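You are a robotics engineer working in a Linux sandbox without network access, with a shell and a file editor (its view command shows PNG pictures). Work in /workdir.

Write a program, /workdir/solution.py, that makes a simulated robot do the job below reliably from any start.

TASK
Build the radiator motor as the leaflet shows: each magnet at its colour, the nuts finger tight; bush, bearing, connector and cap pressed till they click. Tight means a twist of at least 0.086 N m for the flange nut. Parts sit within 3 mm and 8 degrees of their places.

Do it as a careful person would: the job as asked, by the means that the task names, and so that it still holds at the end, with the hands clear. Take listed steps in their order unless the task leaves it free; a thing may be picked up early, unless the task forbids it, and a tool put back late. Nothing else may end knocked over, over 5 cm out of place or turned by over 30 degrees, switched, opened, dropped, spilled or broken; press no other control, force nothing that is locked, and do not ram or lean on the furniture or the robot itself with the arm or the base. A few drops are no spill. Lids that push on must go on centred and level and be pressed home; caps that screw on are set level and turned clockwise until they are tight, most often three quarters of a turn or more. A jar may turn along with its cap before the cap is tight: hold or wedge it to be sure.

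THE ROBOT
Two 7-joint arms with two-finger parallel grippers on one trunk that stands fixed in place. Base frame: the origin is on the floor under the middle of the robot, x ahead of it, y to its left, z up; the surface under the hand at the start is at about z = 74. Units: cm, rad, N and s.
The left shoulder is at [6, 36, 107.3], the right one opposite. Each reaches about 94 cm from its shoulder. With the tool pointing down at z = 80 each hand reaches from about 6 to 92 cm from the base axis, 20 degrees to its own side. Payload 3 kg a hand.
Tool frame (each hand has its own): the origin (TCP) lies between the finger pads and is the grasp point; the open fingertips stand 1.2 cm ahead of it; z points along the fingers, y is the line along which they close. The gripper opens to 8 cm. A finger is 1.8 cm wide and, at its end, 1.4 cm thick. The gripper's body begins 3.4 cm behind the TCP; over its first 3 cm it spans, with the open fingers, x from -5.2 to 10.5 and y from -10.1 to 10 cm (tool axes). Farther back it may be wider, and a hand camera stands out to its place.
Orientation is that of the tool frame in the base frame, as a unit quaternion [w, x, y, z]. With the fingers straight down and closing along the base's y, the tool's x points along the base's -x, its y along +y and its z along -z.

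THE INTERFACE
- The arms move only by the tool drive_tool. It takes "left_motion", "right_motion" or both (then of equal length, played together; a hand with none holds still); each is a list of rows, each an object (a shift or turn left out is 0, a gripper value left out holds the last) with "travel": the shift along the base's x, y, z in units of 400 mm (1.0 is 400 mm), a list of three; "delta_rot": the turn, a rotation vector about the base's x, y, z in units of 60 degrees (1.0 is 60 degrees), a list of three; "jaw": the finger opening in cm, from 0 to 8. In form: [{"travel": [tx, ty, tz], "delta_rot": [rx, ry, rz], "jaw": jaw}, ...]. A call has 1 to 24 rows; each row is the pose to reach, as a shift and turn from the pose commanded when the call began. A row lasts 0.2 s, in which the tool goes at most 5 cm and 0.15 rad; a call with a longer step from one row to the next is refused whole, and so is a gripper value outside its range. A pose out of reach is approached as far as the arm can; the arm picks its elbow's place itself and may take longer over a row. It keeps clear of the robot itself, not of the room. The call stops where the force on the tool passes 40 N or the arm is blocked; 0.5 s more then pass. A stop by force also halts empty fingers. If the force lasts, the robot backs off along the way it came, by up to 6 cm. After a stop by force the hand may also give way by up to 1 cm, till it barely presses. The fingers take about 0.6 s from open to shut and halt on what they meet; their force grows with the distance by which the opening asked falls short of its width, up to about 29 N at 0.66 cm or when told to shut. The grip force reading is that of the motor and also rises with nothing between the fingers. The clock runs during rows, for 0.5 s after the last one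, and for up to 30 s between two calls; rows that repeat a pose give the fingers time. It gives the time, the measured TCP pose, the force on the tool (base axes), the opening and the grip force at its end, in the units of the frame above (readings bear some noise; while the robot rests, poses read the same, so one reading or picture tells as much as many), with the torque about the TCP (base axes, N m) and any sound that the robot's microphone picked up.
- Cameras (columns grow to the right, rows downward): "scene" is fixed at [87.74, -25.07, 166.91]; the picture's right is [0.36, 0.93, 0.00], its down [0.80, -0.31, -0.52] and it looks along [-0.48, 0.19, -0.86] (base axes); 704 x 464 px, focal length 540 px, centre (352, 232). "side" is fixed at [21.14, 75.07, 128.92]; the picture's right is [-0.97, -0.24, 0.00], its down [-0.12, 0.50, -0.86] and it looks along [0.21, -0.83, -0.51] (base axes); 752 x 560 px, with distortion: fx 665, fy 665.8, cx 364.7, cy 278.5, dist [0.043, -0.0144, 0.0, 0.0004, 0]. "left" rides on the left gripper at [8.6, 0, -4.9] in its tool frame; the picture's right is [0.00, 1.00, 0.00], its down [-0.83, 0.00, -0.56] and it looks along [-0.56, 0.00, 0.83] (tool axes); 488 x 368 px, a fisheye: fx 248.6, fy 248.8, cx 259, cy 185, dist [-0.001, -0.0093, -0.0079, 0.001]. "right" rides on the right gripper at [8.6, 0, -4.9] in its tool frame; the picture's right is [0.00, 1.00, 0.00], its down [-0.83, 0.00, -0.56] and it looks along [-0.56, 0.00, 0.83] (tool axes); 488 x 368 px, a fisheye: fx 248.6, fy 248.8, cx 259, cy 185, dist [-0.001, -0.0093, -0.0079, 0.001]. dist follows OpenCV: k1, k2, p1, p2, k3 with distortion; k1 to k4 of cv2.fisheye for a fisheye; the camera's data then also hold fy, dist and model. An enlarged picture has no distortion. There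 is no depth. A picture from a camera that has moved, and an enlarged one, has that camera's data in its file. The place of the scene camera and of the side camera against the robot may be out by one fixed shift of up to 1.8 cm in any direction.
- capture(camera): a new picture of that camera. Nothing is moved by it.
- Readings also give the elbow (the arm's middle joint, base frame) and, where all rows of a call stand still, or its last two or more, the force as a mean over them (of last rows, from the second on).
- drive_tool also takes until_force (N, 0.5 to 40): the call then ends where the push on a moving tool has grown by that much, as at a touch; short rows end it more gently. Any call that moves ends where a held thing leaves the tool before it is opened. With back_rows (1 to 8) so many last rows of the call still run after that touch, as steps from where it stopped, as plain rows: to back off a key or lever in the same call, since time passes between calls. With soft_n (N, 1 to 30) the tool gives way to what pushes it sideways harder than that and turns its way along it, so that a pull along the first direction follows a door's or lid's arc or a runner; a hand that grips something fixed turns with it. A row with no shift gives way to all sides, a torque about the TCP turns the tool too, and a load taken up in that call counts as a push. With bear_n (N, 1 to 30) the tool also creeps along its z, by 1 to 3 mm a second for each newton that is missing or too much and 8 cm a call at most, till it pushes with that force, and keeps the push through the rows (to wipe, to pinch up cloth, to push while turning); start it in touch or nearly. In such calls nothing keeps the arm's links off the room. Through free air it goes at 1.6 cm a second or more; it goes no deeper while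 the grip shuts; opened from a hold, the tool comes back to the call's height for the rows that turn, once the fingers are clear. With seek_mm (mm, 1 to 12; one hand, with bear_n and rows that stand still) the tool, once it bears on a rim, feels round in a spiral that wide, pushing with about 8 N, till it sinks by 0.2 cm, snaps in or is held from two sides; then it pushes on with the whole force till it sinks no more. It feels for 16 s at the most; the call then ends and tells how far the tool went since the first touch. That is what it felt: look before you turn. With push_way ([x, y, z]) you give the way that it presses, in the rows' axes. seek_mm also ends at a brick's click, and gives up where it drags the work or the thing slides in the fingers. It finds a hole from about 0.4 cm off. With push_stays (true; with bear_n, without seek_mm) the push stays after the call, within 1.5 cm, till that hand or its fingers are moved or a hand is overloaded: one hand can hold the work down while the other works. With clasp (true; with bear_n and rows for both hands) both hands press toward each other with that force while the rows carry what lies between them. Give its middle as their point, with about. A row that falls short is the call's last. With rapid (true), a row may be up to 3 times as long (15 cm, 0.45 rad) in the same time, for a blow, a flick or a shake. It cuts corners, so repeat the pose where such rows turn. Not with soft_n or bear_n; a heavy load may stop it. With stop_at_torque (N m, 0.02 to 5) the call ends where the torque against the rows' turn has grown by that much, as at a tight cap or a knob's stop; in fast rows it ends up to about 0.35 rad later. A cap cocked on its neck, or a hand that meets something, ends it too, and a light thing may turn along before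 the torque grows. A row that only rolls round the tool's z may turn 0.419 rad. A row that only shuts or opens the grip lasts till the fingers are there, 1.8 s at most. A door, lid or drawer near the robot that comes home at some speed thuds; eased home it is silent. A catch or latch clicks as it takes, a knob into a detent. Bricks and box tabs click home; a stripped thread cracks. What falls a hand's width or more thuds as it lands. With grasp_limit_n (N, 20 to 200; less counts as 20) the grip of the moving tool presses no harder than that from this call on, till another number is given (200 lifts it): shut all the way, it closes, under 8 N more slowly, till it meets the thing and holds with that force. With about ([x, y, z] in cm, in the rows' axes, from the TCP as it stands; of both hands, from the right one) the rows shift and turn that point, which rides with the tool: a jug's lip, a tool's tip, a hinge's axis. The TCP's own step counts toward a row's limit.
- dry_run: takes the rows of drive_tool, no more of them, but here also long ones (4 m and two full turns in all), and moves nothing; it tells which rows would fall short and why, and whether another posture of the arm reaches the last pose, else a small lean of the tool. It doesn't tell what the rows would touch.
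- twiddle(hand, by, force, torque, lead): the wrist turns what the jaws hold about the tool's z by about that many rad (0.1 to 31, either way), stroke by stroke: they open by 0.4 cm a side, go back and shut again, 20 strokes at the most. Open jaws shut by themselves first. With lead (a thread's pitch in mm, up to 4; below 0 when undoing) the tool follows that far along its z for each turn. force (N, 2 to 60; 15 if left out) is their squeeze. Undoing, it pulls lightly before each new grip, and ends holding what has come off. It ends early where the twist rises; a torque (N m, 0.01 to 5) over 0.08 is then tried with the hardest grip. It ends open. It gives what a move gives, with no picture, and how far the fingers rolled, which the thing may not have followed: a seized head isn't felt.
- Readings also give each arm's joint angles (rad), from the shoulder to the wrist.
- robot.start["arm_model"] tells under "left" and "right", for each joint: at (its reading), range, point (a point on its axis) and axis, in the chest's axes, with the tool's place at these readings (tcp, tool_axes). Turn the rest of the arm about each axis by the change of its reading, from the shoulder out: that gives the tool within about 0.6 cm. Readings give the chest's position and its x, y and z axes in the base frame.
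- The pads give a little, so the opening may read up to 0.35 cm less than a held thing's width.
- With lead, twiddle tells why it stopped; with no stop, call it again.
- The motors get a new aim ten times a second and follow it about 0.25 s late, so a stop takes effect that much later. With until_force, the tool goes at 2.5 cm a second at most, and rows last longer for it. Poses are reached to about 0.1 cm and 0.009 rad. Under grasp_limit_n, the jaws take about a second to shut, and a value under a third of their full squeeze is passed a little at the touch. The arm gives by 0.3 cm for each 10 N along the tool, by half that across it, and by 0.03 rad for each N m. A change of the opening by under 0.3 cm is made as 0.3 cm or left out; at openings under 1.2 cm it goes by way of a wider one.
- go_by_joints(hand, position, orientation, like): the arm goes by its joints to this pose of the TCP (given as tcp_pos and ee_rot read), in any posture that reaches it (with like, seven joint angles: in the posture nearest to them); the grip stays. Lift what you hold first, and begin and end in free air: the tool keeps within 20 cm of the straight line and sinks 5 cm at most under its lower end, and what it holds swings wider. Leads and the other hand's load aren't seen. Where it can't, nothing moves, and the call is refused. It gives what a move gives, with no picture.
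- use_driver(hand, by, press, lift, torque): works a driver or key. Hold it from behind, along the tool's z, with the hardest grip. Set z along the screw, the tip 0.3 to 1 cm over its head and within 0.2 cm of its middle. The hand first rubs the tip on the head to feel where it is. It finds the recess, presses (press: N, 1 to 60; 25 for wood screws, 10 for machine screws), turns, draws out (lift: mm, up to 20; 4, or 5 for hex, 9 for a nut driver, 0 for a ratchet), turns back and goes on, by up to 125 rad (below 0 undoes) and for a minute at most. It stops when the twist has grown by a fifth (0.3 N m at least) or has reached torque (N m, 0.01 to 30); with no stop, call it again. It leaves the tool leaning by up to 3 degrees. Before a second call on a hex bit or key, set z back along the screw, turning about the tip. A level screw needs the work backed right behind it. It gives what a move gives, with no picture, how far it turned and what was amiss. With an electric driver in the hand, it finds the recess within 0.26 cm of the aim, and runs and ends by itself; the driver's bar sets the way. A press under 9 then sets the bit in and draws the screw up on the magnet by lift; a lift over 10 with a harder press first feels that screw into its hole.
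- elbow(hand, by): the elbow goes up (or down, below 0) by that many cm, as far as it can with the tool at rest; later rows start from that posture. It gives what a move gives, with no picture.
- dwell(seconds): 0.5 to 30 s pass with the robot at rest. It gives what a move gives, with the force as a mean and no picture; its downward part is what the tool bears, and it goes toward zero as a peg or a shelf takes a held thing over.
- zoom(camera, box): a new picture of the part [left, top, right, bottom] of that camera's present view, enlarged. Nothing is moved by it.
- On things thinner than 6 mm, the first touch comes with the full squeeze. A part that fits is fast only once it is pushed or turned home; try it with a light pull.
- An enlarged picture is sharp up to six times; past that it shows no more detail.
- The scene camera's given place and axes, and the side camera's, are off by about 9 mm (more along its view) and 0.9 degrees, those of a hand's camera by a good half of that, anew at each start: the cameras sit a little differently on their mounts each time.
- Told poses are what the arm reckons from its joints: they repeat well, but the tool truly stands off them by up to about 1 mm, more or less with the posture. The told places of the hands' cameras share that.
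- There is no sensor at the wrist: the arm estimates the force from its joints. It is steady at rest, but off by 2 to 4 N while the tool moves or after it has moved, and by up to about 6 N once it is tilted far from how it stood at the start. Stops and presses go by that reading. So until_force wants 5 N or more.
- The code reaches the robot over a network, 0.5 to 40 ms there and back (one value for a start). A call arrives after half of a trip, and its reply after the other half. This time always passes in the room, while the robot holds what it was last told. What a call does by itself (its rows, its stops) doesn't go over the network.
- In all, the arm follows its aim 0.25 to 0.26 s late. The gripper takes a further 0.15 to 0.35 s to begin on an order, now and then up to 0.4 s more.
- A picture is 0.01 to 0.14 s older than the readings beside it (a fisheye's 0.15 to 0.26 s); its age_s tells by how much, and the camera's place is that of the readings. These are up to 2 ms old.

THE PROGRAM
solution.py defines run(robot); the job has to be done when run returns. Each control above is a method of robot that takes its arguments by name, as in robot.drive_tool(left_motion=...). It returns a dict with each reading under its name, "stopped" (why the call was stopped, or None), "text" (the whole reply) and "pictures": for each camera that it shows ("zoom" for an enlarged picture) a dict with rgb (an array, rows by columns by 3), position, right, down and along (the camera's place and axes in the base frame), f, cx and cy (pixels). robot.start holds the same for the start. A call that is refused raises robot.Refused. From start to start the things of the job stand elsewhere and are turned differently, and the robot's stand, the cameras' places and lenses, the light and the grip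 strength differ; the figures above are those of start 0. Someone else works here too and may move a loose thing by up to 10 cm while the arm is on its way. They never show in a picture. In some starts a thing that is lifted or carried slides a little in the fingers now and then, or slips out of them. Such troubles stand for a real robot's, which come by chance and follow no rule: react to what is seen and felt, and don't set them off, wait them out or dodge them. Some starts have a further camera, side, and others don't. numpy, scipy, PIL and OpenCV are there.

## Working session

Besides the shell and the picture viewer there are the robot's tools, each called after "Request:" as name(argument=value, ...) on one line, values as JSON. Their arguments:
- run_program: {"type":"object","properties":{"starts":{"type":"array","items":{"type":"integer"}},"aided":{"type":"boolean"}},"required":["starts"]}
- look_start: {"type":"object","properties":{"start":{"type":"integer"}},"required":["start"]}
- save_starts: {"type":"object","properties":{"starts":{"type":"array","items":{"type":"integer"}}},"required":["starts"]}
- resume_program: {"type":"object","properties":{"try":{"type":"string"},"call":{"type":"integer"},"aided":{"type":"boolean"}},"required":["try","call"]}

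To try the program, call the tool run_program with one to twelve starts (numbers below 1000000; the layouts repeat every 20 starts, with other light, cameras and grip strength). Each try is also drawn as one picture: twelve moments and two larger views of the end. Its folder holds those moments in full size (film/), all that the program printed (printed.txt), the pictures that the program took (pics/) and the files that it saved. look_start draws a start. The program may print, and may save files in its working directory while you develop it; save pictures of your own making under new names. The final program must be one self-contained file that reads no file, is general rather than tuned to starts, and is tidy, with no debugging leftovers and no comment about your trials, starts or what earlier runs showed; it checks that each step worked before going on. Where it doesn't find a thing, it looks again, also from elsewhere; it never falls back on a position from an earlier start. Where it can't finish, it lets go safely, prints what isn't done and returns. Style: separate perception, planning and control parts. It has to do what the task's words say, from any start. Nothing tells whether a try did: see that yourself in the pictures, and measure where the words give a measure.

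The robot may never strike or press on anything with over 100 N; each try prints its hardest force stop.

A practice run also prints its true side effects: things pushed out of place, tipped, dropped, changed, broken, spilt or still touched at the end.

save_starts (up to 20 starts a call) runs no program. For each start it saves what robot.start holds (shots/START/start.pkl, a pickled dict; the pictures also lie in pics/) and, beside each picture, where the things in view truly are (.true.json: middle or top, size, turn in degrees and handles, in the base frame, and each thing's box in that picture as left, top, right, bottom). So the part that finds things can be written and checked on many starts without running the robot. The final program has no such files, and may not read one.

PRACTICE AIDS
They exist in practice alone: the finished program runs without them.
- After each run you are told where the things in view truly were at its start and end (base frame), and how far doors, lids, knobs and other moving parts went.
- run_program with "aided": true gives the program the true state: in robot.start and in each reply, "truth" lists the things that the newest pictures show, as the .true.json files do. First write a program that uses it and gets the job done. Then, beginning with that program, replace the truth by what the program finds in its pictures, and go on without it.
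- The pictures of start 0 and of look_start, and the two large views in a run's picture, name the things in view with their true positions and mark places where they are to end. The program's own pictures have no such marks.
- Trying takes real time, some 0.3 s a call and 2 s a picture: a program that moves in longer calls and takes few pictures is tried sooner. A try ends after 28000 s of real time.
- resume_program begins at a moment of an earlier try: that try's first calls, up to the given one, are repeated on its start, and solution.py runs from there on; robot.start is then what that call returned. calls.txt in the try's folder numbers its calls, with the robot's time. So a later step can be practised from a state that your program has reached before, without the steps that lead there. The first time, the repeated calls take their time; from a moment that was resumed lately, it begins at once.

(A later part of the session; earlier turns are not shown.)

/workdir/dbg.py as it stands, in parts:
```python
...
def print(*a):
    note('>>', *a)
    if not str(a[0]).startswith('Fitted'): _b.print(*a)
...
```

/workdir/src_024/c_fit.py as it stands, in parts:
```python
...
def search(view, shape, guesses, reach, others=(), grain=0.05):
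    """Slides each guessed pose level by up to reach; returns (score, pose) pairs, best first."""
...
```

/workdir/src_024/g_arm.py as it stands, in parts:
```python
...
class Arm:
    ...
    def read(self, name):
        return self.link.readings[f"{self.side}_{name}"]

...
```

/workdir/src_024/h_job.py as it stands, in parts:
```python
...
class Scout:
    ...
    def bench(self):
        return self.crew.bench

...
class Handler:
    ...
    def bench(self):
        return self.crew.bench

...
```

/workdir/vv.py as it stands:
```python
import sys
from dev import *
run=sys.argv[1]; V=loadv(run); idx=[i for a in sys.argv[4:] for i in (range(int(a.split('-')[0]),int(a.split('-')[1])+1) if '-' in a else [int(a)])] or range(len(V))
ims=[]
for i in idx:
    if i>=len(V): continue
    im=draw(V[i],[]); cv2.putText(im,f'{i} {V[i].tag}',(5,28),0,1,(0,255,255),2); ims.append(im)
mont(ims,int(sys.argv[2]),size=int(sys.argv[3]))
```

```bash
cd /workdir && sed -n 10660,10700p runs/024_start132/replies.txt | cut -c1-220 | grep -v "^left_\|^chest"; grep -v "no way" runs/024_start132/notes.txt | grep -E "twiddle|nut" | cut -c1-260; grep -v "no way" runs/024_start141/notes.txt | awk -F'[][ ]' '$2>=340 && $2<=384' | cut -c1-170
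```

```text
t: 1460.2
right_tcp_pos: [47.49, -5.85, 82.81]
right_ee_rot: [0.001, -0.581, 0.814, -0.001]
right_force: [0.8, -1.5, 2.6]
right_moment: [0.03, 0.16, -0.03]
right_opening: 1.15
right_grasp_force: 18.3
right_joint angles: [0.723, 0.339, -0.086, 2.351, 0.061, 0.454, -0.653]
right_elbow: [20.2, -24.49, 134.4]
stops so far: 1, the hardest at 40 N
stopped: the force on the tool passed its limit at 40 N (the readings are from after the stop); the commanded pose is now the measured one
fingers rolled: 3.142
strokes: 3
#700 twiddle {'hand': 'right', 'by': 25, 'force': 15, 'torque': 0.13, 'lead': np.float64(1.0)}
t: 1471.5
right_tcp_pos: [47.49, -5.86, 82.8]
right_ee_rot: [0.0, -0.513, 0.858, 0.0]
right_force: [0.2, 0.2, 0.3]
right_mean force: [0.11, 0.17, 0.24]
right_moment: [-0.15, -0.07, 0.06]
right_opening: 1.93
right_grasp_force: 0.0
[48 v19] found connector [ 43.9 -29.8  75.7] t81 0.64; cap [34.  -6.3 75.4] t17 0.64; stand [ 56.1 -17.9  75.5] t0 0.45; nut [ 39.2 -17.9  75.5] t0 0.73; brush [ 36.9 -24.1  75.6] t0 0.72; nut [ 30.4 -22.7  74.6] t0 0.70; nut [ 31.5 -27.   74.6] t0 0.63; nut [
[562 v130] found nut [ 39.2 -17.8  75.5] t0 0.64;
[562 v130] top nut [ 39.17 -17.83  75.01   0.     0.    -0.01] 0
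[566 v131] two nut [ 39.17 -17.83  75.     0.     0.    -0.06] [ 0.    0.   -0.    0.    0.   -0.05] 0.73
[584 v133] twiddle 0.13 0.32 [ 0.03 -0.03  1.83] ['fingers rolled: 18.85', 'strokes: 7']
[589 v133] twiddle 0.13 0.07 [ 0.03 -0.03  1.55] ['fingers rolled: 15.708', 'strokes: 6']
[594 v133] twiddle 0.13 0.02 [-0.01 -0.04  1.52] ['fingers rolled: 3.211', 'strokes: 4', 'stopped: the twist at the wrist rose to the torque asked for']
[599 v133] twiddle 0.15 -0.0 [ 0.01 -0.03  1.62] ['fingers rolled: 1.065', 'strokes: 6', 'stopped: the twist at the wrist rose to the torque asked for']
[602 v134] CHECK nut [ -0.05  -0.01   0.08   0.64  -0.37 -16.39] 0.61
[602 v134] >> Fitted: nut.
[606 v136] found nut [ 39.6 -30.9  75.5] t0 0.63;
[606 v136] top nut [ 39.59 -30.94  75.01   0.     0.    40.34] 0
[610 v137] two nut [ 39.59 -30.94  75.01   0.     0.    41.02] [ 0.   -0.   -0.    0.    0.    0.68] 0.74
[631 v139] twiddle 0.13 0.27 [-0.02  0.03  1.75] ['fingers rolled: 18.85', 'strokes: 7']
[633 v139] twiddle 0.13 0.02 [-0.    0.01  1.61] ['fingers rolled: 15.708', 'strokes: 6']
[634 v139] twiddle 0.13 -0.02 [ 0.03 -0.03  1.58] ['fingers rolled: 2.356', 'strokes: 3', 'stopped: the twist at the wrist rose to the torque asked for']
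[639 v139] twiddle 0.15 -0.03 [-0.04  0.    1.66] ['fingers rolled: 1.047', 'strokes: 5', 'stopped: the twist at the wrist rose to the torque asked for']
[642 v140] CHECK nut [ 0.   -0.01 -0.01  0.65  0.55 50.17] 0.53
[642 v140] >> Fitted: nut.
[647 v142] found nut [ 30.4 -22.7  74.6] t0 0.65;
[647 v142] top nut [ 30.43 -22.67  74.11   0.     0.    53.94] 0
[652 v143] two nut [ 30.43 -22.67  74.1    0.     0.    53.99] [-0.    0.   -0.01  0.    0.    0.06] 0.76
[669 v145] found nut [ 40.1 -21.7  75.5] t0 0.64;
[669 v145] top nut [ 40.12 -21.7   75.01   0.     0.     0.64] 0
[673 v146] two nut [ 40.13 -21.7   75.02   0.     0.     0.51] [ 0.01  0.    0.01  0.    0.   -0.13] 0.74
[692 v148] twiddle 0.13 0.3 [ 0.   -0.02  1.94] ['fingers rolled: 18.85', 'strokes: 7']
[694 v148] twiddle 0.13 0.05 [-0.01 -0.04  1.61] ['fingers rolled: 15.708', 'strokes: 6']
[699 v148] twiddle 0.13 -0.0 [-0.01 -0.02  1.56] ['stops so far: 1, the hardest at 40 N', 'stopped: the force on the tool passed its limit at 40 N (the readings are from after the stop); the commanded pose is now the measured one', 'fingers rolled: 3.142', 'st
[700 v148] twiddle 0.13 -0.0 [-0.01 -0.03  1.55] ['stops so far: 1, the hardest at 40 N', 'fingers rolled: 0.035', 'strokes: 2', 'stopped: the twist at the wrist rose to the torque asked for']
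[701 v148] twiddle 0.15 -0.04 [-0.04 -0.02  1.54] ['stops so far: 1, the hardest at 40 N', 'fingers rolled: 2.007', 'strokes: 4']
[704 v149] CHECK nut [ -0.01  -0.05   0.11  -1.31  -0.92 -13.2 ] 0.59
[704 v149] >> Fitted: nut.
[709 v151] found nut [ 31.6 -26.9  74.6] t0 0.63;
[709 v151] top nut [ 31.59 -26.95  74.11   0.     0.    54.69] 0
[714 v152] two nut [ 31.59 -26.95  74.11   0.     0.    55.89] [-0.01 -0.01 -0.    0.    0.    1.2 ] 0.74
[731 v154] found nut [ 40.1 -21.9  75.4] t0 0.63;
[731 v154] top nut [ 40.06 -21.87  75.     0.     0.    29.85] 0
[735 v155] two nut [ 40.06 -21.87  75.01   0.     0.    29.91] [0.   0.01 0.   0.   0.   0.07] 0.73
[755 v157] twiddle 0.13 0.3 [-0.01 -0.02  1.95] ['stops so far: 1, the hardest at 40 N', 'fingers rolled: 18.85', 'strokes: 7']
[757 v157] twiddle 0.13 0.05 [ 0.03 -0.03  1.52] ['stops so far: 1, the hardest at 40 N', 'fingers rolled: 15.708', 'strokes: 6']
[762 v157] twiddle 0.13 -0.0 [ 0.04 -0.01  1.57] ['stops so far: 1, the hardest at 40 N', 'fingers rolled: 3.211', 'strokes: 4', 'stopped: the twist at the wrist rose to the torque asked for']
[764 v157] twiddle 0.15 -0.03 [ 0.03 -0.02  1.58] ['stops so far: 1, the hardest at 40 N', 'fingers rolled: 2.007', 'strokes: 2']
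[767 v158] CHECK nut [-0.08 -0.1   0.11 -1.96  0.57 -9.79] 0.51
[767 v158] >> Fitted: nut.
[340 v87] two brush [ 32.72  -2.37  75.02   0.     0.   108.74] [ 0.   -0.    0.04  0.    0.    0.07] 0.76
[342 v87] at grasp [-0.   -0.03 -0.  ] [0.  0.2 0.5] [18.74 -0.    0.  ]
[344 v87] shut 1.99 42.3 [0.7 0.  0.5]
[348 v87] put down [ 0.03 -0.01  0.04] [1.  0.1 0.2]
[355 v89] found brush [ 35.1 -10.1  75.5] t3 0.83;
[355 v89] top brush [ 35.06 -10.05  74.94   1.59   2.37   0.23] 3
[359 v90] two brush [ 35.11 -10.07  75.04   0.22  -0.14   0.36] [ 0.04 -0.02  0.11 -1.38 -2.51  0.14] 0.84
[363 v90] at grasp [-0.04 -0.08  0.03] [0.8 0.1 0.9] [ 0.36 -0.14  0.22]
[365 v90] shut 0.78 25.8 [ 0.4 -0.2  0.1]
[370 v91] held [ 0.03 -0.06 -0.07] [-0.2   1.33 -0.84] 0.72
[371 v92] motor [-0.    0.01 -0.01 -0.03  0.01 -0.08] 0.61
[379 v92] down 0 [0.06 0.04 0.14] [-1.  -1.9  5.9] 0.78
[383 v93] motor [ 0.03  0.01 -0.   -0.05  0.01 -0.06] 0.63
[383 v93] CHECK brush [-0.    0.06  0.18  2.62  0.48 -3.05] 0.65
[383 v93] >> Fitted: brush.
```

```bash
cd /workdir && for d in runs/023_* runs/024_*; do echo $d $(awk '/two brush/{b=1} /two spacer/{b=0} b && /\] down/{gsub(/[][]/,""); printf "%s:%s ", $4, $7} b && /CHECK brush/{gsub(/[][]/,""); printf "(z%s) | ", $7}' $d/notes.txt); done; python3 vv.py 024_start141 4 420 93 100 102 104 109 110 111 115
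```

```text
runs/023_start102 0:0.05 (z0.1) | 0:1.24 1:0.12 (z0.18) | 0:0.04 (z0.13) | 0:1.21 1:0.03 (z0.11) |
runs/023_start103 0:0.07 (z0.17) | 0:0.54 1:0.55 2:0.04 (z-0.04) | 0:0.06 (z0.17) | 0:0.1 (z0.19) |
runs/023_start108 0:0.02 (z0.17) | 0:0.07 (z0.11) | 0:0.07 (z0.03) | 0:0.07 (z0.06) | 0:0.11 (z0.05) |
runs/023_start109 0:0.09 (z0.08) | 0:1.26 1:1.28 2:1.26 3:1.26 4:1.23 5:1.25 6:0.59 7:1.24 0:1.22 1:1.22 2:0.1 (z0.15) | 0:0.08 (z0.15) | 0:1.23 1:1.26 2:0.11 (z0.13) |
runs/023_start121 0:0.07 (z0.13) | 0:1.22 1:1.25 2:0.11 (z0.13) | 0:0.5 1:0.58 2:0.09 (z0.05) | 0:1.18 1:1.19 2:0.04 (z0.14) |
runs/023_start125 0:0.07 (z0.12) | 0:1.19 1:0.05 (z0.15) | 0:0.02 (z0.15) | 0:0.05 (z0.19) |
runs/024_start119 0:0.53 1:0.46 2:0.08 (z0.12) | 0:0.11 (z0.07) | 0:0.09 (z0.16) | 0:0.09 (z0.22) |
runs/024_start122 0:0.07 (z0.1) | 0:0.01 (z0.22) | 0:0.04 (z0.17) | 0:0.05 (z0.23) |
runs/024_start128 0:0.01 (z0.05) | 0:0.01 (z0.19) | 0:0.03 (z0.14) | 0:0.02 (z0.09) |
runs/024_start130 0:0.36 1:0.08 (z0.17) | 0:0.05 (z0.15) | 0:0.62 1:0.08 (z0.15) | 0:0.02 (z0.02) |
runs/024_start132 0:0.03 (z0.15) | 0:0.07 (z0.19) | 0:0.05 (z0.07) | 0:0.05 (z0.07) |
runs/024_start141 0:0.05 (z0.04) | 0:0.14 (z0.18) | 0:0.62 1:0.53 2:0.45 3:0.5 4:0.48 5:0.52 6:0.04 (z-0.06) | 0:0.11 (z0.49) | 0:0.06 (z0.14) |
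```

View /workdir/pics/v.png

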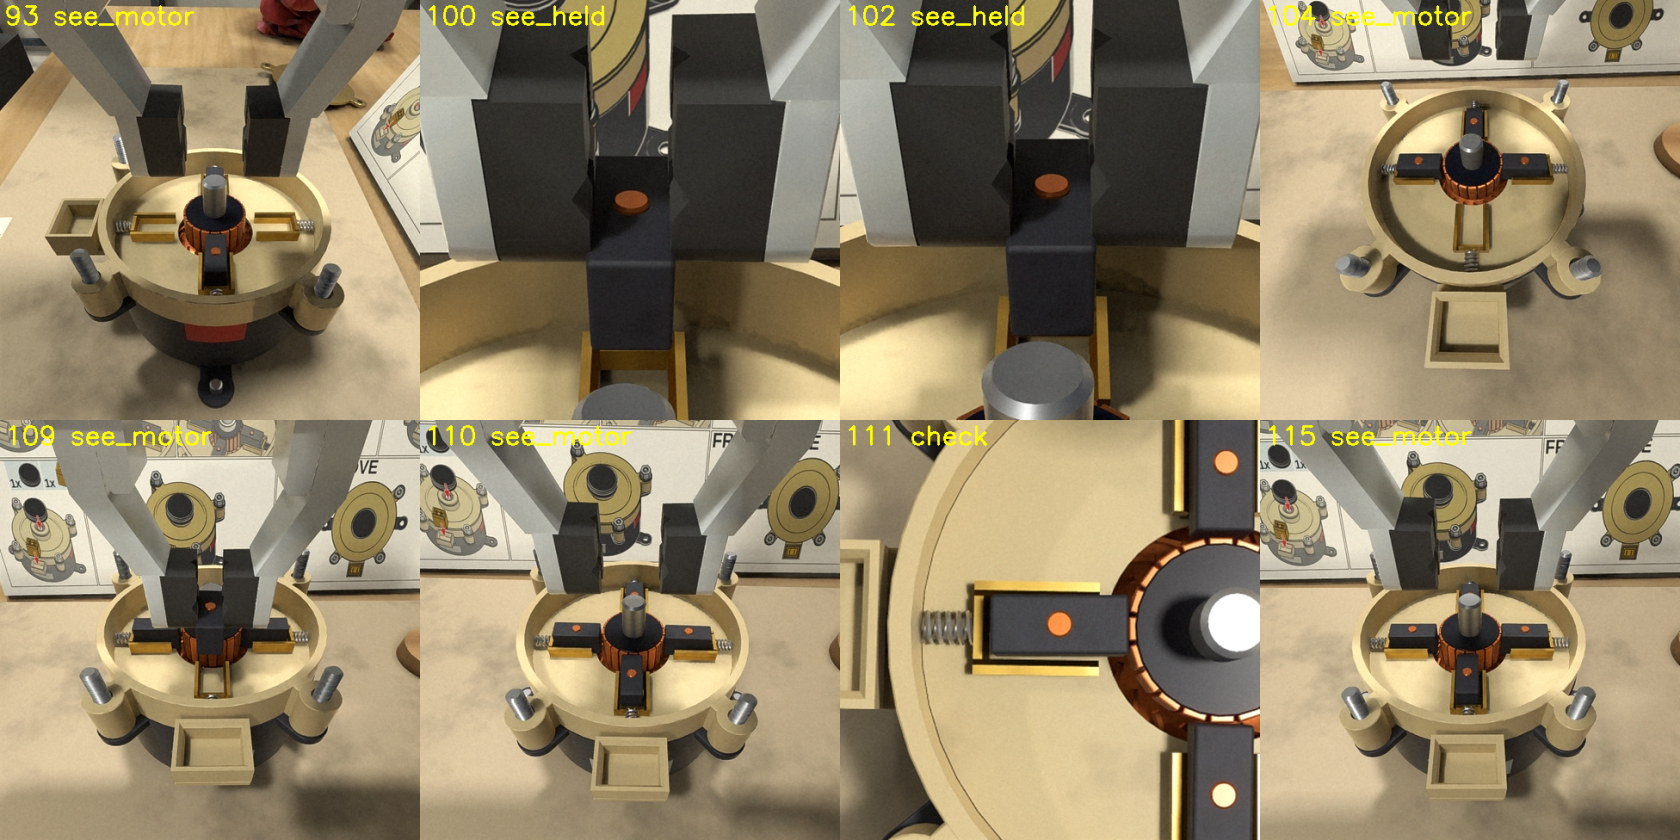

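```bash
cd /workdir && grep -n "BRUSH_CENTRE" src/*.py | head -4; grep -n "def sits" -A8 src/*.py; cat > t32.py <<'P'
import re,glob,numpy as np
from scipy.spatial.transform import Rotation
for d in sorted(glob.glob('runs/02[0-4]_*')):
    try: N=open(d+'/notes.txt').read().split('\n'); R=open(d+'/replies.txt').read()
    except OSError: continue
    rep={int(b.split()[0]):b for b in R.split('\n#')[1:] if b.split()[0].isdigit()}
    H=None; on=False; out=[]
    for l in N:
        if '] bench' in l: H=np.array(re.findall(r'-?\d+\.?\d*',l.split('bench')[1])[:2],float)
        if 'two brush' in l: on=True
        if 'two spacer' in l: on=False
        if on and '] down' in l:
            c=int(l[1:].split()[0]); k=int(l.split()[3]); v=np.array(re.findall(r'-?\d+\.?\d*',l.split('down')[1])[1:4],float)
            b=rep[c]; side='right' if 'right_motion' in b.split('\n')[0] else 'left'
            p=np.array(eval(re.search(side+r'_tcp_pos: (.*)',b)[1])); w,x,y,z=eval(re.search(side+r'_ee_rot: (.*)',b)[1])
            M=Rotation.from_quat([x,y,z,w]).as_matrix(); r=p[:2]-H; u=r/np.linalg.norm(r)
            out.append(f"{'|' if k==0 else ''}{'O' if M[:2,0]@u>0 else 'I'}r{np.linalg.norm(r):.2f}h{v[2]:.1f}")
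    print(d[5:],' '.join(out))
P
python3 t32.py
```

```text
src/b_shapes.py:12:MAGNET_CENTRE, BRUSH_CENTRE, SOCKET = 4.45, 2.55, -6.255
src/f_plan.py:355:            ("brush", [spin(a) @ pose((BRUSH_CENTRE, 0, 4.68)) for a in QUARTERS]),
src/e_find.py:409:def sits(found, seat):
src/e_find.py-410-    """Whether a fit shows a part in its seat."""
src/e_find.py-411-    offset = inverse(seat) @ found.pose
src/e_find.py-412-    return found.match > 0.3 and np.abs(offset[:3, 3]).max() < 0.27 and offset[2, 2] > np.cos(7 * DEG)
020_start71 |Ir2.83h0.0 |Or2.05h0.5 Or2.12h0.5 Or2.22h0.1 |Ir2.62h0.0 |Ir2.92h0.1
020_start73 |Ir2.45h0.0 |Ir2.64h0.0 |Ir2.56h0.0 |Or2.54h0.0
020_start74 |Ir2.98h0.0 |Ir2.45h0.0 |Ir2.65h0.1 |Or2.45h0.1
020_start77 |Ir2.54h0.0 |Or2.44h0.1 |Ir2.49h0.1 |Or2.57h0.1
020_start78 |Ir2.77h0.1 |Ir2.40h-0.0 |Ir2.50h0.1 |Or2.61h0.1
021_start76 
021_start84 |Ir2.55h0.0 |Or2.54h0.1 |Ir2.70h0.0 |Ir2.62h-0.0
021_start85 |Ir2.66h0.1 |Or2.35h1.2 Or2.37h0.1 |Ir2.80h0.1 |Or2.26h0.1
021_start87 |Or2.34h0.1 |Ir2.74h0.0 |Ir2.48h0.0 |Or2.63h0.1
021_start95 |Ir2.61h0.1 |Or2.44h0.1 |Ir2.53h0.0 |Ir2.70h0.1
021_start98 |Ir2.55h0.1 |Ir2.69h0.0 |Ir2.78h0.0 |Or2.45h0.1
022_start100 |Ir2.52h0.0 |Or2.53h0.0 |Ir2.74h0.0 |Or2.48h0.1
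022_start101 |Ir2.62h0.1 |Ir2.59h0.1 |Ir2.66h0.1 |Or2.38h1.2 Or2.39h1.2 Or2.43h0.1
022_start102 
022_start106 |Ir2.74h0.4 Ir2.85h0.6 Ir2.66h0.1 |Or2.31h0.0 |Ir2.57h0.1 |Or2.50h0.1 |Or2.47h1.2 Or2.54h1.3 Or2.70h0.1
022_start76 |Ir2.62h0.5 Ir2.60h0.1 |Or2.49h0.0 |Ir2.57h0.4 Ir2.56h0.1 |Or2.61h0.1
022_start87 |Or2.42h0.1 |Ir2.75h0.0 |Ir2.61h0.1 |Or2.48h0.0
023_start102 |Ir2.62h0.1 |Or2.29h1.2 Or2.42h0.1 |Ir2.59h0.0 |Or2.28h1.2 Or2.34h0.0
023_start103 |Ir2.69h0.1 |Ir2.57h0.5 Ir2.61h0.6 Ir2.35h0.0 |Ir2.61h0.1 |Ir2.51h0.1
023_start108 |Ir2.66h0.0 |Or2.46h0.1 |Ir2.56h0.1 |Ir2.70h0.1 |Ir2.65h0.1
023_start109 |Ir2.70h0.1 |Or2.31h1.3 Or2.31h1.3 Or2.40h1.3 Or2.26h1.3 Or2.38h1.2 Or2.39h1.2 Or2.59h0.6 Or2.13h1.2 |Or2.29h1.2 Or2.31h1.2 Or2.45h0.1 |Ir2.66h0.1 |Or2.31h1.2 Or2.34h1.3 Or2.42h0.1
023_start121 |Ir2.46h0.1 |Or2.59h1.2 Or2.52h1.2 Or2.63h0.1 |Ir2.62h0.5 Ir2.67h0.6 Ir2.56h0.1 |Or2.48h1.2 Or2.52h1.2 Or2.58h0.0
023_start125 |Ir2.68h0.1 |Or2.30h1.2 Or2.28h0.1 |Ir2.56h0.0 |Or2.53h0.1
024_start119 |Ir2.78h0.5 Ir2.74h0.5 Ir2.69h0.1 |Or2.40h0.1 |Ir2.70h0.1 |Or2.32h0.1
024_start122 |Ir2.60h0.1 |Or2.50h0.0 |Ir2.72h0.0 |Or2.42h0.1
024_start128 |Ir2.62h0.0 |Or2.49h0.0 |Ir2.82h0.0 |Ir2.36h0.0
024_start130 |Ir2.66h0.4 Ir2.73h0.1 |Ir2.56h0.1 |Ir2.60h0.6 Ir2.54h0.1 |Ir2.62h0.0
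024_start132 |Ir2.43h0.0 |Or2.63h0.1 |Ir2.62h0.1 |Or2.55h0.1
024_start141 |Ir2.67h0.1 |Or2.37h0.1 |Ir2.73h0.6 Ir2.78h0.5 Ir2.65h0.5 Ir2.87h0.5 Ir2.75h0.5 Ir2.79h0.5 Ir2.50h0.0 |Or2.35h0.1 |Or2.42h0.1
```

```bash
cd /workdir && cat > t33.py <<'P'
import re,glob,numpy as np,collections
S=collections.defaultdict(list); C=collections.defaultdict(list)
for d in sorted(glob.glob('runs/02[1-4]_*')):
    try: N=open(d+'/notes.txt').read().split('\n')
    except OSError: continue
    kind=None; first=False
    for l in N:
        m=re.search(r'\] two ((?:red |blue )?\w+)',l)
        if m: kind=m[1].split()[-1]; first=True
        if '] held' in l and first:
            first=False; S[kind].append(np.array(re.findall(r'-?\d+\.?\d*',l.split('held')[1])[:6],float))
        m=re.search(r'CHECK ((?:red |blue )?\w+)(.*)',l)
        if m: C[m[1].split()[-1]].append(np.array(re.findall(r'-?\d+\.?\d*',m[2])[:6],float))
np.set_printoptions(precision=2,suppress=True,linewidth=200)
for k,v in S.items(): v=np.array(v); print('held',k,len(v),np.median(v,0),v.std(0))
for k,v in C.items(): v=np.array(v); print('check',k,len(v),np.median(v,0),v.std(0),np.abs(v[:,:3]).max(0))
P
python3 t33.py; grep -n "def fit_held" -A16 src/e_find.py; grep -n "def fit_seated" -A14 src/e_find.py; grep -n '"brush"' src/b_shapes.py -A4 | head -20
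```

```text
held bush 24 [-0.03  0.01  0.02  0.04 -0.16  0.  ] [0.01 0.03 0.02 0.1  0.28 0.  ]
held magnet 91 [-0.02  0.01  0.05 -0.08  0.35 -0.09] [0.07 0.04 0.05 0.72 0.51 1.2 ]
held armature 22 [-0.01  0.01  0.02  0.13  0.03  0.  ] [0.03 0.04 0.11 0.34 0.23 0.  ]
held plate 22 [ 0.   -0.01  0.08 -0.22  0.08 -0.01] [0.04 0.03 0.04 0.36 0.23 0.92]
held brush 92 [ 0.03  0.01 -0.01  0.06 -0.55  0.03] [0.03 0.03 0.04 0.52 0.74 0.88]
held spacer 22 [-0.06  0.01  0.01  0.07 -1.51  0.  ] [0.02 0.04 0.03 0.29 0.34 0.01]
held bearing 22 [-0.02  0.    0.03  0.06 -0.01  0.  ] [0.07 0.06 0.11 0.2  0.2  0.01]
held shield 22 [-0.04  0.01  0.04  0.01  0.3  -0.01] [0.04 0.04 0.07 0.25 0.15 0.15]
held nut 85 [0.   0.02 0.   0.04 0.36 0.01] [0.02 0.03 0.03 0.35 0.18 0.22]
held cap 20 [-0.17  0.02  0.05  0.   -0.8   0.  ] [0.09 0.03 0.06 0.54 1.09 0.01]
held connector 20 [-0.08  0.02  0.02  0.01 -0.29  0.02] [0.05 0.04 0.08 0.54 0.39 0.74]
check bush 24 [ 0.01 -0.03  0.1  -1.01 -0.52  0.01] [0.04 0.04 0.06 1.05 1.53 0.13] [0.09 0.11 0.21]
check magnet 91 [-0.05  0.    0.07 -0.02  0.02  0.04] [0.03 0.04 0.06 0.56 0.44 0.54] [0.11 0.12 0.21]
check armature 22 [-0.01 -0.01  0.04  0.12 -0.07  0.  ] [0.02 0.03 0.02 0.2  0.12 0.  ] [0.05 0.05 0.08]
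check plate 22 [ 0.02  0.02  0.04 -0.01  0.07 -0.02] [0.02 0.03 0.02 0.22 0.12 0.17] [0.05 0.07 0.09]
check brush 91 [-0.05  0.02  0.13  0.   -0.1  -1.08] [0.06 0.06 0.08 2.26 1.   2.42] [0.19 0.15 0.49]
check spacer 22 [-0.02 -0.03  0.07  0.86 -0.86  0.  ] [0.04 0.03 0.04 0.39 0.69 0.02] [0.08 0.08 0.14]
check bearing 22 [-0.01  0.    0.01  0.28 -0.1   0.  ] [0.03 0.03 0.04 0.24 0.29 0.01] [0.07 0.06 0.09]
check shield 22 [0.01 0.   0.04 0.16 0.   0.08] [0.04 0.02 0.02 0.31 0.35 0.23] [0.09 0.05 0.07]
check nut 85 [-0.03  0.    0.03 -0.13  0.15 39.84] [ 0.04  0.04  0.05  1.12  1.03 27.01] [0.12 0.12 0.24]
check cap 20 [ 0.03  0.03  0.09 -0.61  0.43  0.  ] [0.03 0.02 0.02 0.41 0.53 0.01] [0.09 0.07 0.15]
check connector 20 [-0.01  0.03 -0.04  0.42  1.08  0.01] [0.06 0.05 0.05 0.96 0.88 0.82] [0.14 0.11 0.15]
376:def fit_held(view, shape, inside, others):
377-    """The fit of a held part whose pose in the tool frame was inside, unless it has clearly slid from there."""
378-    def fitted(T):
379-        return fit([view], shape, T, (0.1, 0.1, 0.08), (0.03, 0.06, 0.05), 0.12, others, view.tool[:3, :3], 0.01)
380-
381-    slides = itertools.product((-0.6, -0.3, 0, 0.3, 0.6), (-0.25, 0.1, 0.45, 0.8), (-13, 0, 13))
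382-    slid = max((fitted(view.tool @ pose((x, 0, z)) @ spin(a * DEG, Y) @ inside) for x, z, a in slides),
383-               key=lambda found: found.evidence)
384-    found = fitted(view.tool @ inside)
385-    return fitted(slid.pose) if slid.evidence > 1.25 * found.evidence + 5 else found
386-
387-
388-def fit_motor(view, bench, others):
389-    return fit([view], bench.motor(), bench.housing, (0.15, 0.15, 0.1), (0.005, 0.005, 0.01), 0.12, others, play=0.005)
390-
391-
392-def fit_seated(view, kind, seat, others):
392:def fit_seated(view, kind, seat, others):
393-    """The fit of a part that was let go at a seat, and may have stayed above it."""
394-    angles = np.arange(0, 60, 15) * DEG if kind == "nut" else [0]
395-    fits = [fit([view], SHAPES[kind], shifted(seat @ spin(a), z * Z), (0.08, 0.08, 0.15), (0.04, 0.04, 0.1), 0.12,
396-                others, play=0.005) for z in (0, 0.3, 0.6, 0.95) for a in angles]
397-    return max(fits, key=lambda found: found.match)
398-
399-
400-def fit_perched(views, kind, T, others):
401-    """The fit of a part that lies on the motor in any way near pose T."""
402-    shape, tilt = SHAPES[kind], 0.5 / SHAPES[kind].radius
403-    guesses = [nudged(T, np.r_[0, 0, z, tilt * axis]) for z in (0, 0.5) for axis in (0 * X, X, -X, Y, -Y)]
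404-    starts = [guess for _, guess in search(views[0], shape, guesses, 1.2, others)[:4]] + [T]
405-    return max((fit(views, shape, start, (0.3, 0.3, 0.3), (0.15, 0.15, 0.15), 0.2, others) for start in starts),
406-               key=lambda found: found.evidence)
85:    "brush": Shape([block((-1.01, 1.01), (-0.44, 0.44), (0, 1.04)), ring(0, 0.195, 1.04, 1.1)], spacing=0.05),
86-    "connector": connector_shape(),
87-    "bush": Shape(bevelled(0.51, 0.995, 1.0, 0.13, 0.07), spacing=0.06),
88-    "spacer": Shape(bevelled(0.52, 0.85, 0.6, 0.06, 0.04), spacing=0.05),
89-    "bearing": Shape(bevelled(0.51, 1.295, 0.8, 0.05, 0.06), [arc(0.72, 0.8), arc(1.06, 0.8)], 0.08),
```

```bash
cd /workdir && cat > t34.py <<'P'
import re,glob,numpy as np,collections
S=collections.defaultdict(collections.Counter)
for d in sorted(glob.glob('runs/02[0-4]_*')):
    try: N=open(d+'/notes.txt').read().split('\n')
    except OSError: continue
    kind=None; k=None
    for l in N:
        m=re.search(r'\] two ((?:red |blue )?\w+)',l)
        if m: kind=m[1].split()[-1]
        m=re.search(r'\] down (\d)',l)
        if m: k=int(m[1])
        if 'CHECK ' in l: S[kind][k]+=1
for k,v in S.items(): print(k,sorted(v.items()))
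P
python3 t34.py
```

```text
bush [(0, 28), (1, 1)]
magnet [(0, 109), (1, 2)]
armature [(0, 27)]
plate [(0, 27)]
brush [(0, 91), (1, 8), (2, 11), (6, 1)]
spacer [(0, 27)]
bearing [(0, 20), (1, 4), (2, 2), (3, 1)]
shield [(0, 27)]
nut [(0, 94), (1, 7), (2, 2)]
cap [(0, 24)]
connector [(0, 16), (1, 4), (3, 4)]
```

```bash
cd /workdir && cat > t35.py <<'P'
import re,glob,numpy as np
for d in sorted(glob.glob('runs/0[12]*_*')):
    try: N=open(d+'/notes.txt').read(); R=open(d+'/replies.txt').read()
    except OSError: continue
    m=re.search(r'\] bench(.*)',N)
    if not m: continue
    H=np.array(re.findall(r'-?\d+\.?\d*',m[1])[:2],float)
    for b in R.split('\n#'):
        if 'held thing left' in b:
            side=re.search(r'\((left|right) hand\): the held',b)[1]; c=b.split()[0]
            p=np.array(eval(re.search(side+r'_tcp_pos: (.*)',b)[1]))
            w=re.search(r'\[%s v\d+\] >> The (.*?) (did|has|was)'%c,N)
            print(d[5:],c,w and w[1],p,'from motor',round(float(np.linalg.norm(p[:2]-H)),1))
P
python3 t35.py; grep -n "def on_motor" -A4 src/*.py; cat src/d_know.py
```

```text
018_start40 481 spacer [ 39.99 -32.24  78.02] from motor 32.6
018_start40 514 bearing [ 59.03 -18.08  87.1 ] from motor 17.5
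020_start71 373 blue magnet [35.16 18.72 88.08] from motor 19.8
020_start73 407 brush [ 60.15 -32.6   87.1 ] from motor 31.6
020_start73 558 nut [ 47.91 -11.96  87.03] from motor 10.8
020_start77 477 red magnet [49.04 24.32 87.24] from motor 26.5
020_start78 310 brush [34.13  0.53 87.06] from motor 13.4
021_start95 262 blue magnet [40.42 28.12 86.28] from motor 23.4
022_start100 367 brush [40.11 -1.88 87.55] from motor 12.0
022_start100 515 brush [ 54.6  -27.6   87.07] from motor 25.8
022_start100 560 spacer [ 38.   -31.96  87.3 ] from motor 33.2
022_start100 576 spacer [ 37.49 -31.56  80.23] from motor 33.1
022_start101 735 nut [ 39.79 -14.67  87.16] from motor 14.6
022_start101 1017 nut [ 39.45 -31.4   78.03] from motor 30.4
022_start101 1036 nut [ 39.68 -30.86  87.83] from motor 29.8
022_start76 221 red magnet [35.68 34.34 89.5 ] from motor 42.8
023_start103 99 bush [ 66.99 -28.73  85.74] from motor 37.4
024_start122 393 brush [ 51.39 -15.48  87.5 ] from motor 13.6
024_start122 700 nut [ 38.71 -28.27  87.54] from motor 29.6
024_start122 883 connector [ 50.92 -16.43  88.4 ] from motor 14.6
024_start128 155 red magnet [46.93 32.53 88.  ] from motor 29.5
024_start130 632 shield [50.26 40.24 84.62] from motor 32.3
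024_start130 865 cap [ 42.33 -13.09  87.16] from motor 21.7
024_start130 883 cap [43.49 -7.92 87.07] from motor 16.4
src/d_know.py:74:    def on_motor(self, thing):
src/d_know.py-75-        points = self.local(apply(thing.pose, thing.shape.points))
src/d_know.py-76-        return flat_distance(thing.middle, self.housing[:3, 3]) < 7.5 and points[:, 2].min() > 0.2
src/d_know.py-77-
src/d_know.py-78-    def ground(self):


# =============================================================================
# Perception: what is known about the bench
# =============================================================================

COUNTS = {"red magnet": 2, "blue magnet": 2, "brush": 4, "nut": 4}  # of the others there is one each


def overturned(shape, T):
    """The pose in which a shape takes the same room as at T, but the other way up."""
    return T @ pose(2 * shape.middle[2] * Z) @ spin(np.pi, X)


class Thing:
    """A part as it was last seen, with the pictures that showed it."""

    def __init__(self, name, T, score=0.0, views=()):
        self.name, self.pose, self.score, self.views = name, T, score, list(views)
        self.kind = name.split()[-1]
        self.shape = SHAPES[self.kind]

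    @property
    def middle(self):
        return apply(self.pose, self.shape.middle)

    @property
    def tilt(self):
        return angle_between(self.pose[:3, 2], Z)

    def righted(self):
        """The thing with its own z upward, if it is the same either way up."""
        if self.kind in REVERSIBLE and self.tilt > np.pi / 2:
            self.pose = overturned(self.shape, self.pose)
        return self


class Bench:
    """The housing, the parts built into it (in its frame), the leaflet and the things that lie about."""

    def __init__(self, housing, leaflet):
        self.housing, self.leaflet = housing, leaflet
        self.built = [Thing("housing", pose())]
        self.loose = []
        self.puzzles = []  # places of things that stood out but were not recognised

    def unbuilt(self, name):
        """How many parts of that name are not built in yet."""
        return COUNTS.get(name, 1) - sum(thing.name == name for thing in self.built)

    def doubt_surplus(self):
        """Where more things go by a name than there can be, turns the least certain into puzzles."""
        for name in {thing.name for thing in self.loose}:
            namesakes = ranked((thing.score, thing) for thing in self.loose if thing.name == name)
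            for _, thing in namesakes[self.unbuilt(name):]:
                self.loose.remove(thing)
                self.puzzles.append(thing.middle)

    def motor(self):
        return Group((thing.shape, thing.pose) for thing in self.built)

    def local(self, points):
        return apply(inverse(self.housing), points)

    def mat_depth(self, points):
        """How far points lie inside the mat's outline; negative outside."""
        x, y, _ = np.moveaxis(self.local(points), -1, 0)
        return np.min([x - MAT_X[0], MAT_X[1] - x, y - MAT_Y[0], MAT_Y[1] - y], axis=0)

    def level(self, points):
        """The height of the mat or the table under points."""
        return self.housing[2, 3] - MAT_HEIGHT * (self.mat_depth(points) < 0)

    def on_motor(self, thing):
        points = self.local(apply(thing.pose, thing.shape.points))
        return flat_distance(thing.middle, self.housing[:3, 3]) < 7.5 and points[:, 2].min() > 0.2

    def ground(self):
        return [(TABLE, self.housing), (MAT, self.housing)]

    def fixtures(self):
        """What stays where it is, as (shape, pose) pairs."""
        return ([(thing.shape, self.housing @ thing.pose) for thing in self.built]
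                + [(LEAFLET, self.leaflet), (CLOTH, self.housing), (WALL, self.housing)])

    def bodies(self, without=None):
        """Everything that stands on the table or beside it, as (shape, pose) pairs."""
        return self.fixtures() + [(thing.shape, thing.pose) for thing in self.loose if thing is not without]

    def near(self, point, reach, without=None):
        """The bodies that may come within reach of a point."""
        return [(shape, T) for shape, T in self.bodies(without)
                if flat_distance(apply(T, shape.middle), point) < reach + min(shape.radius, 9)]
```

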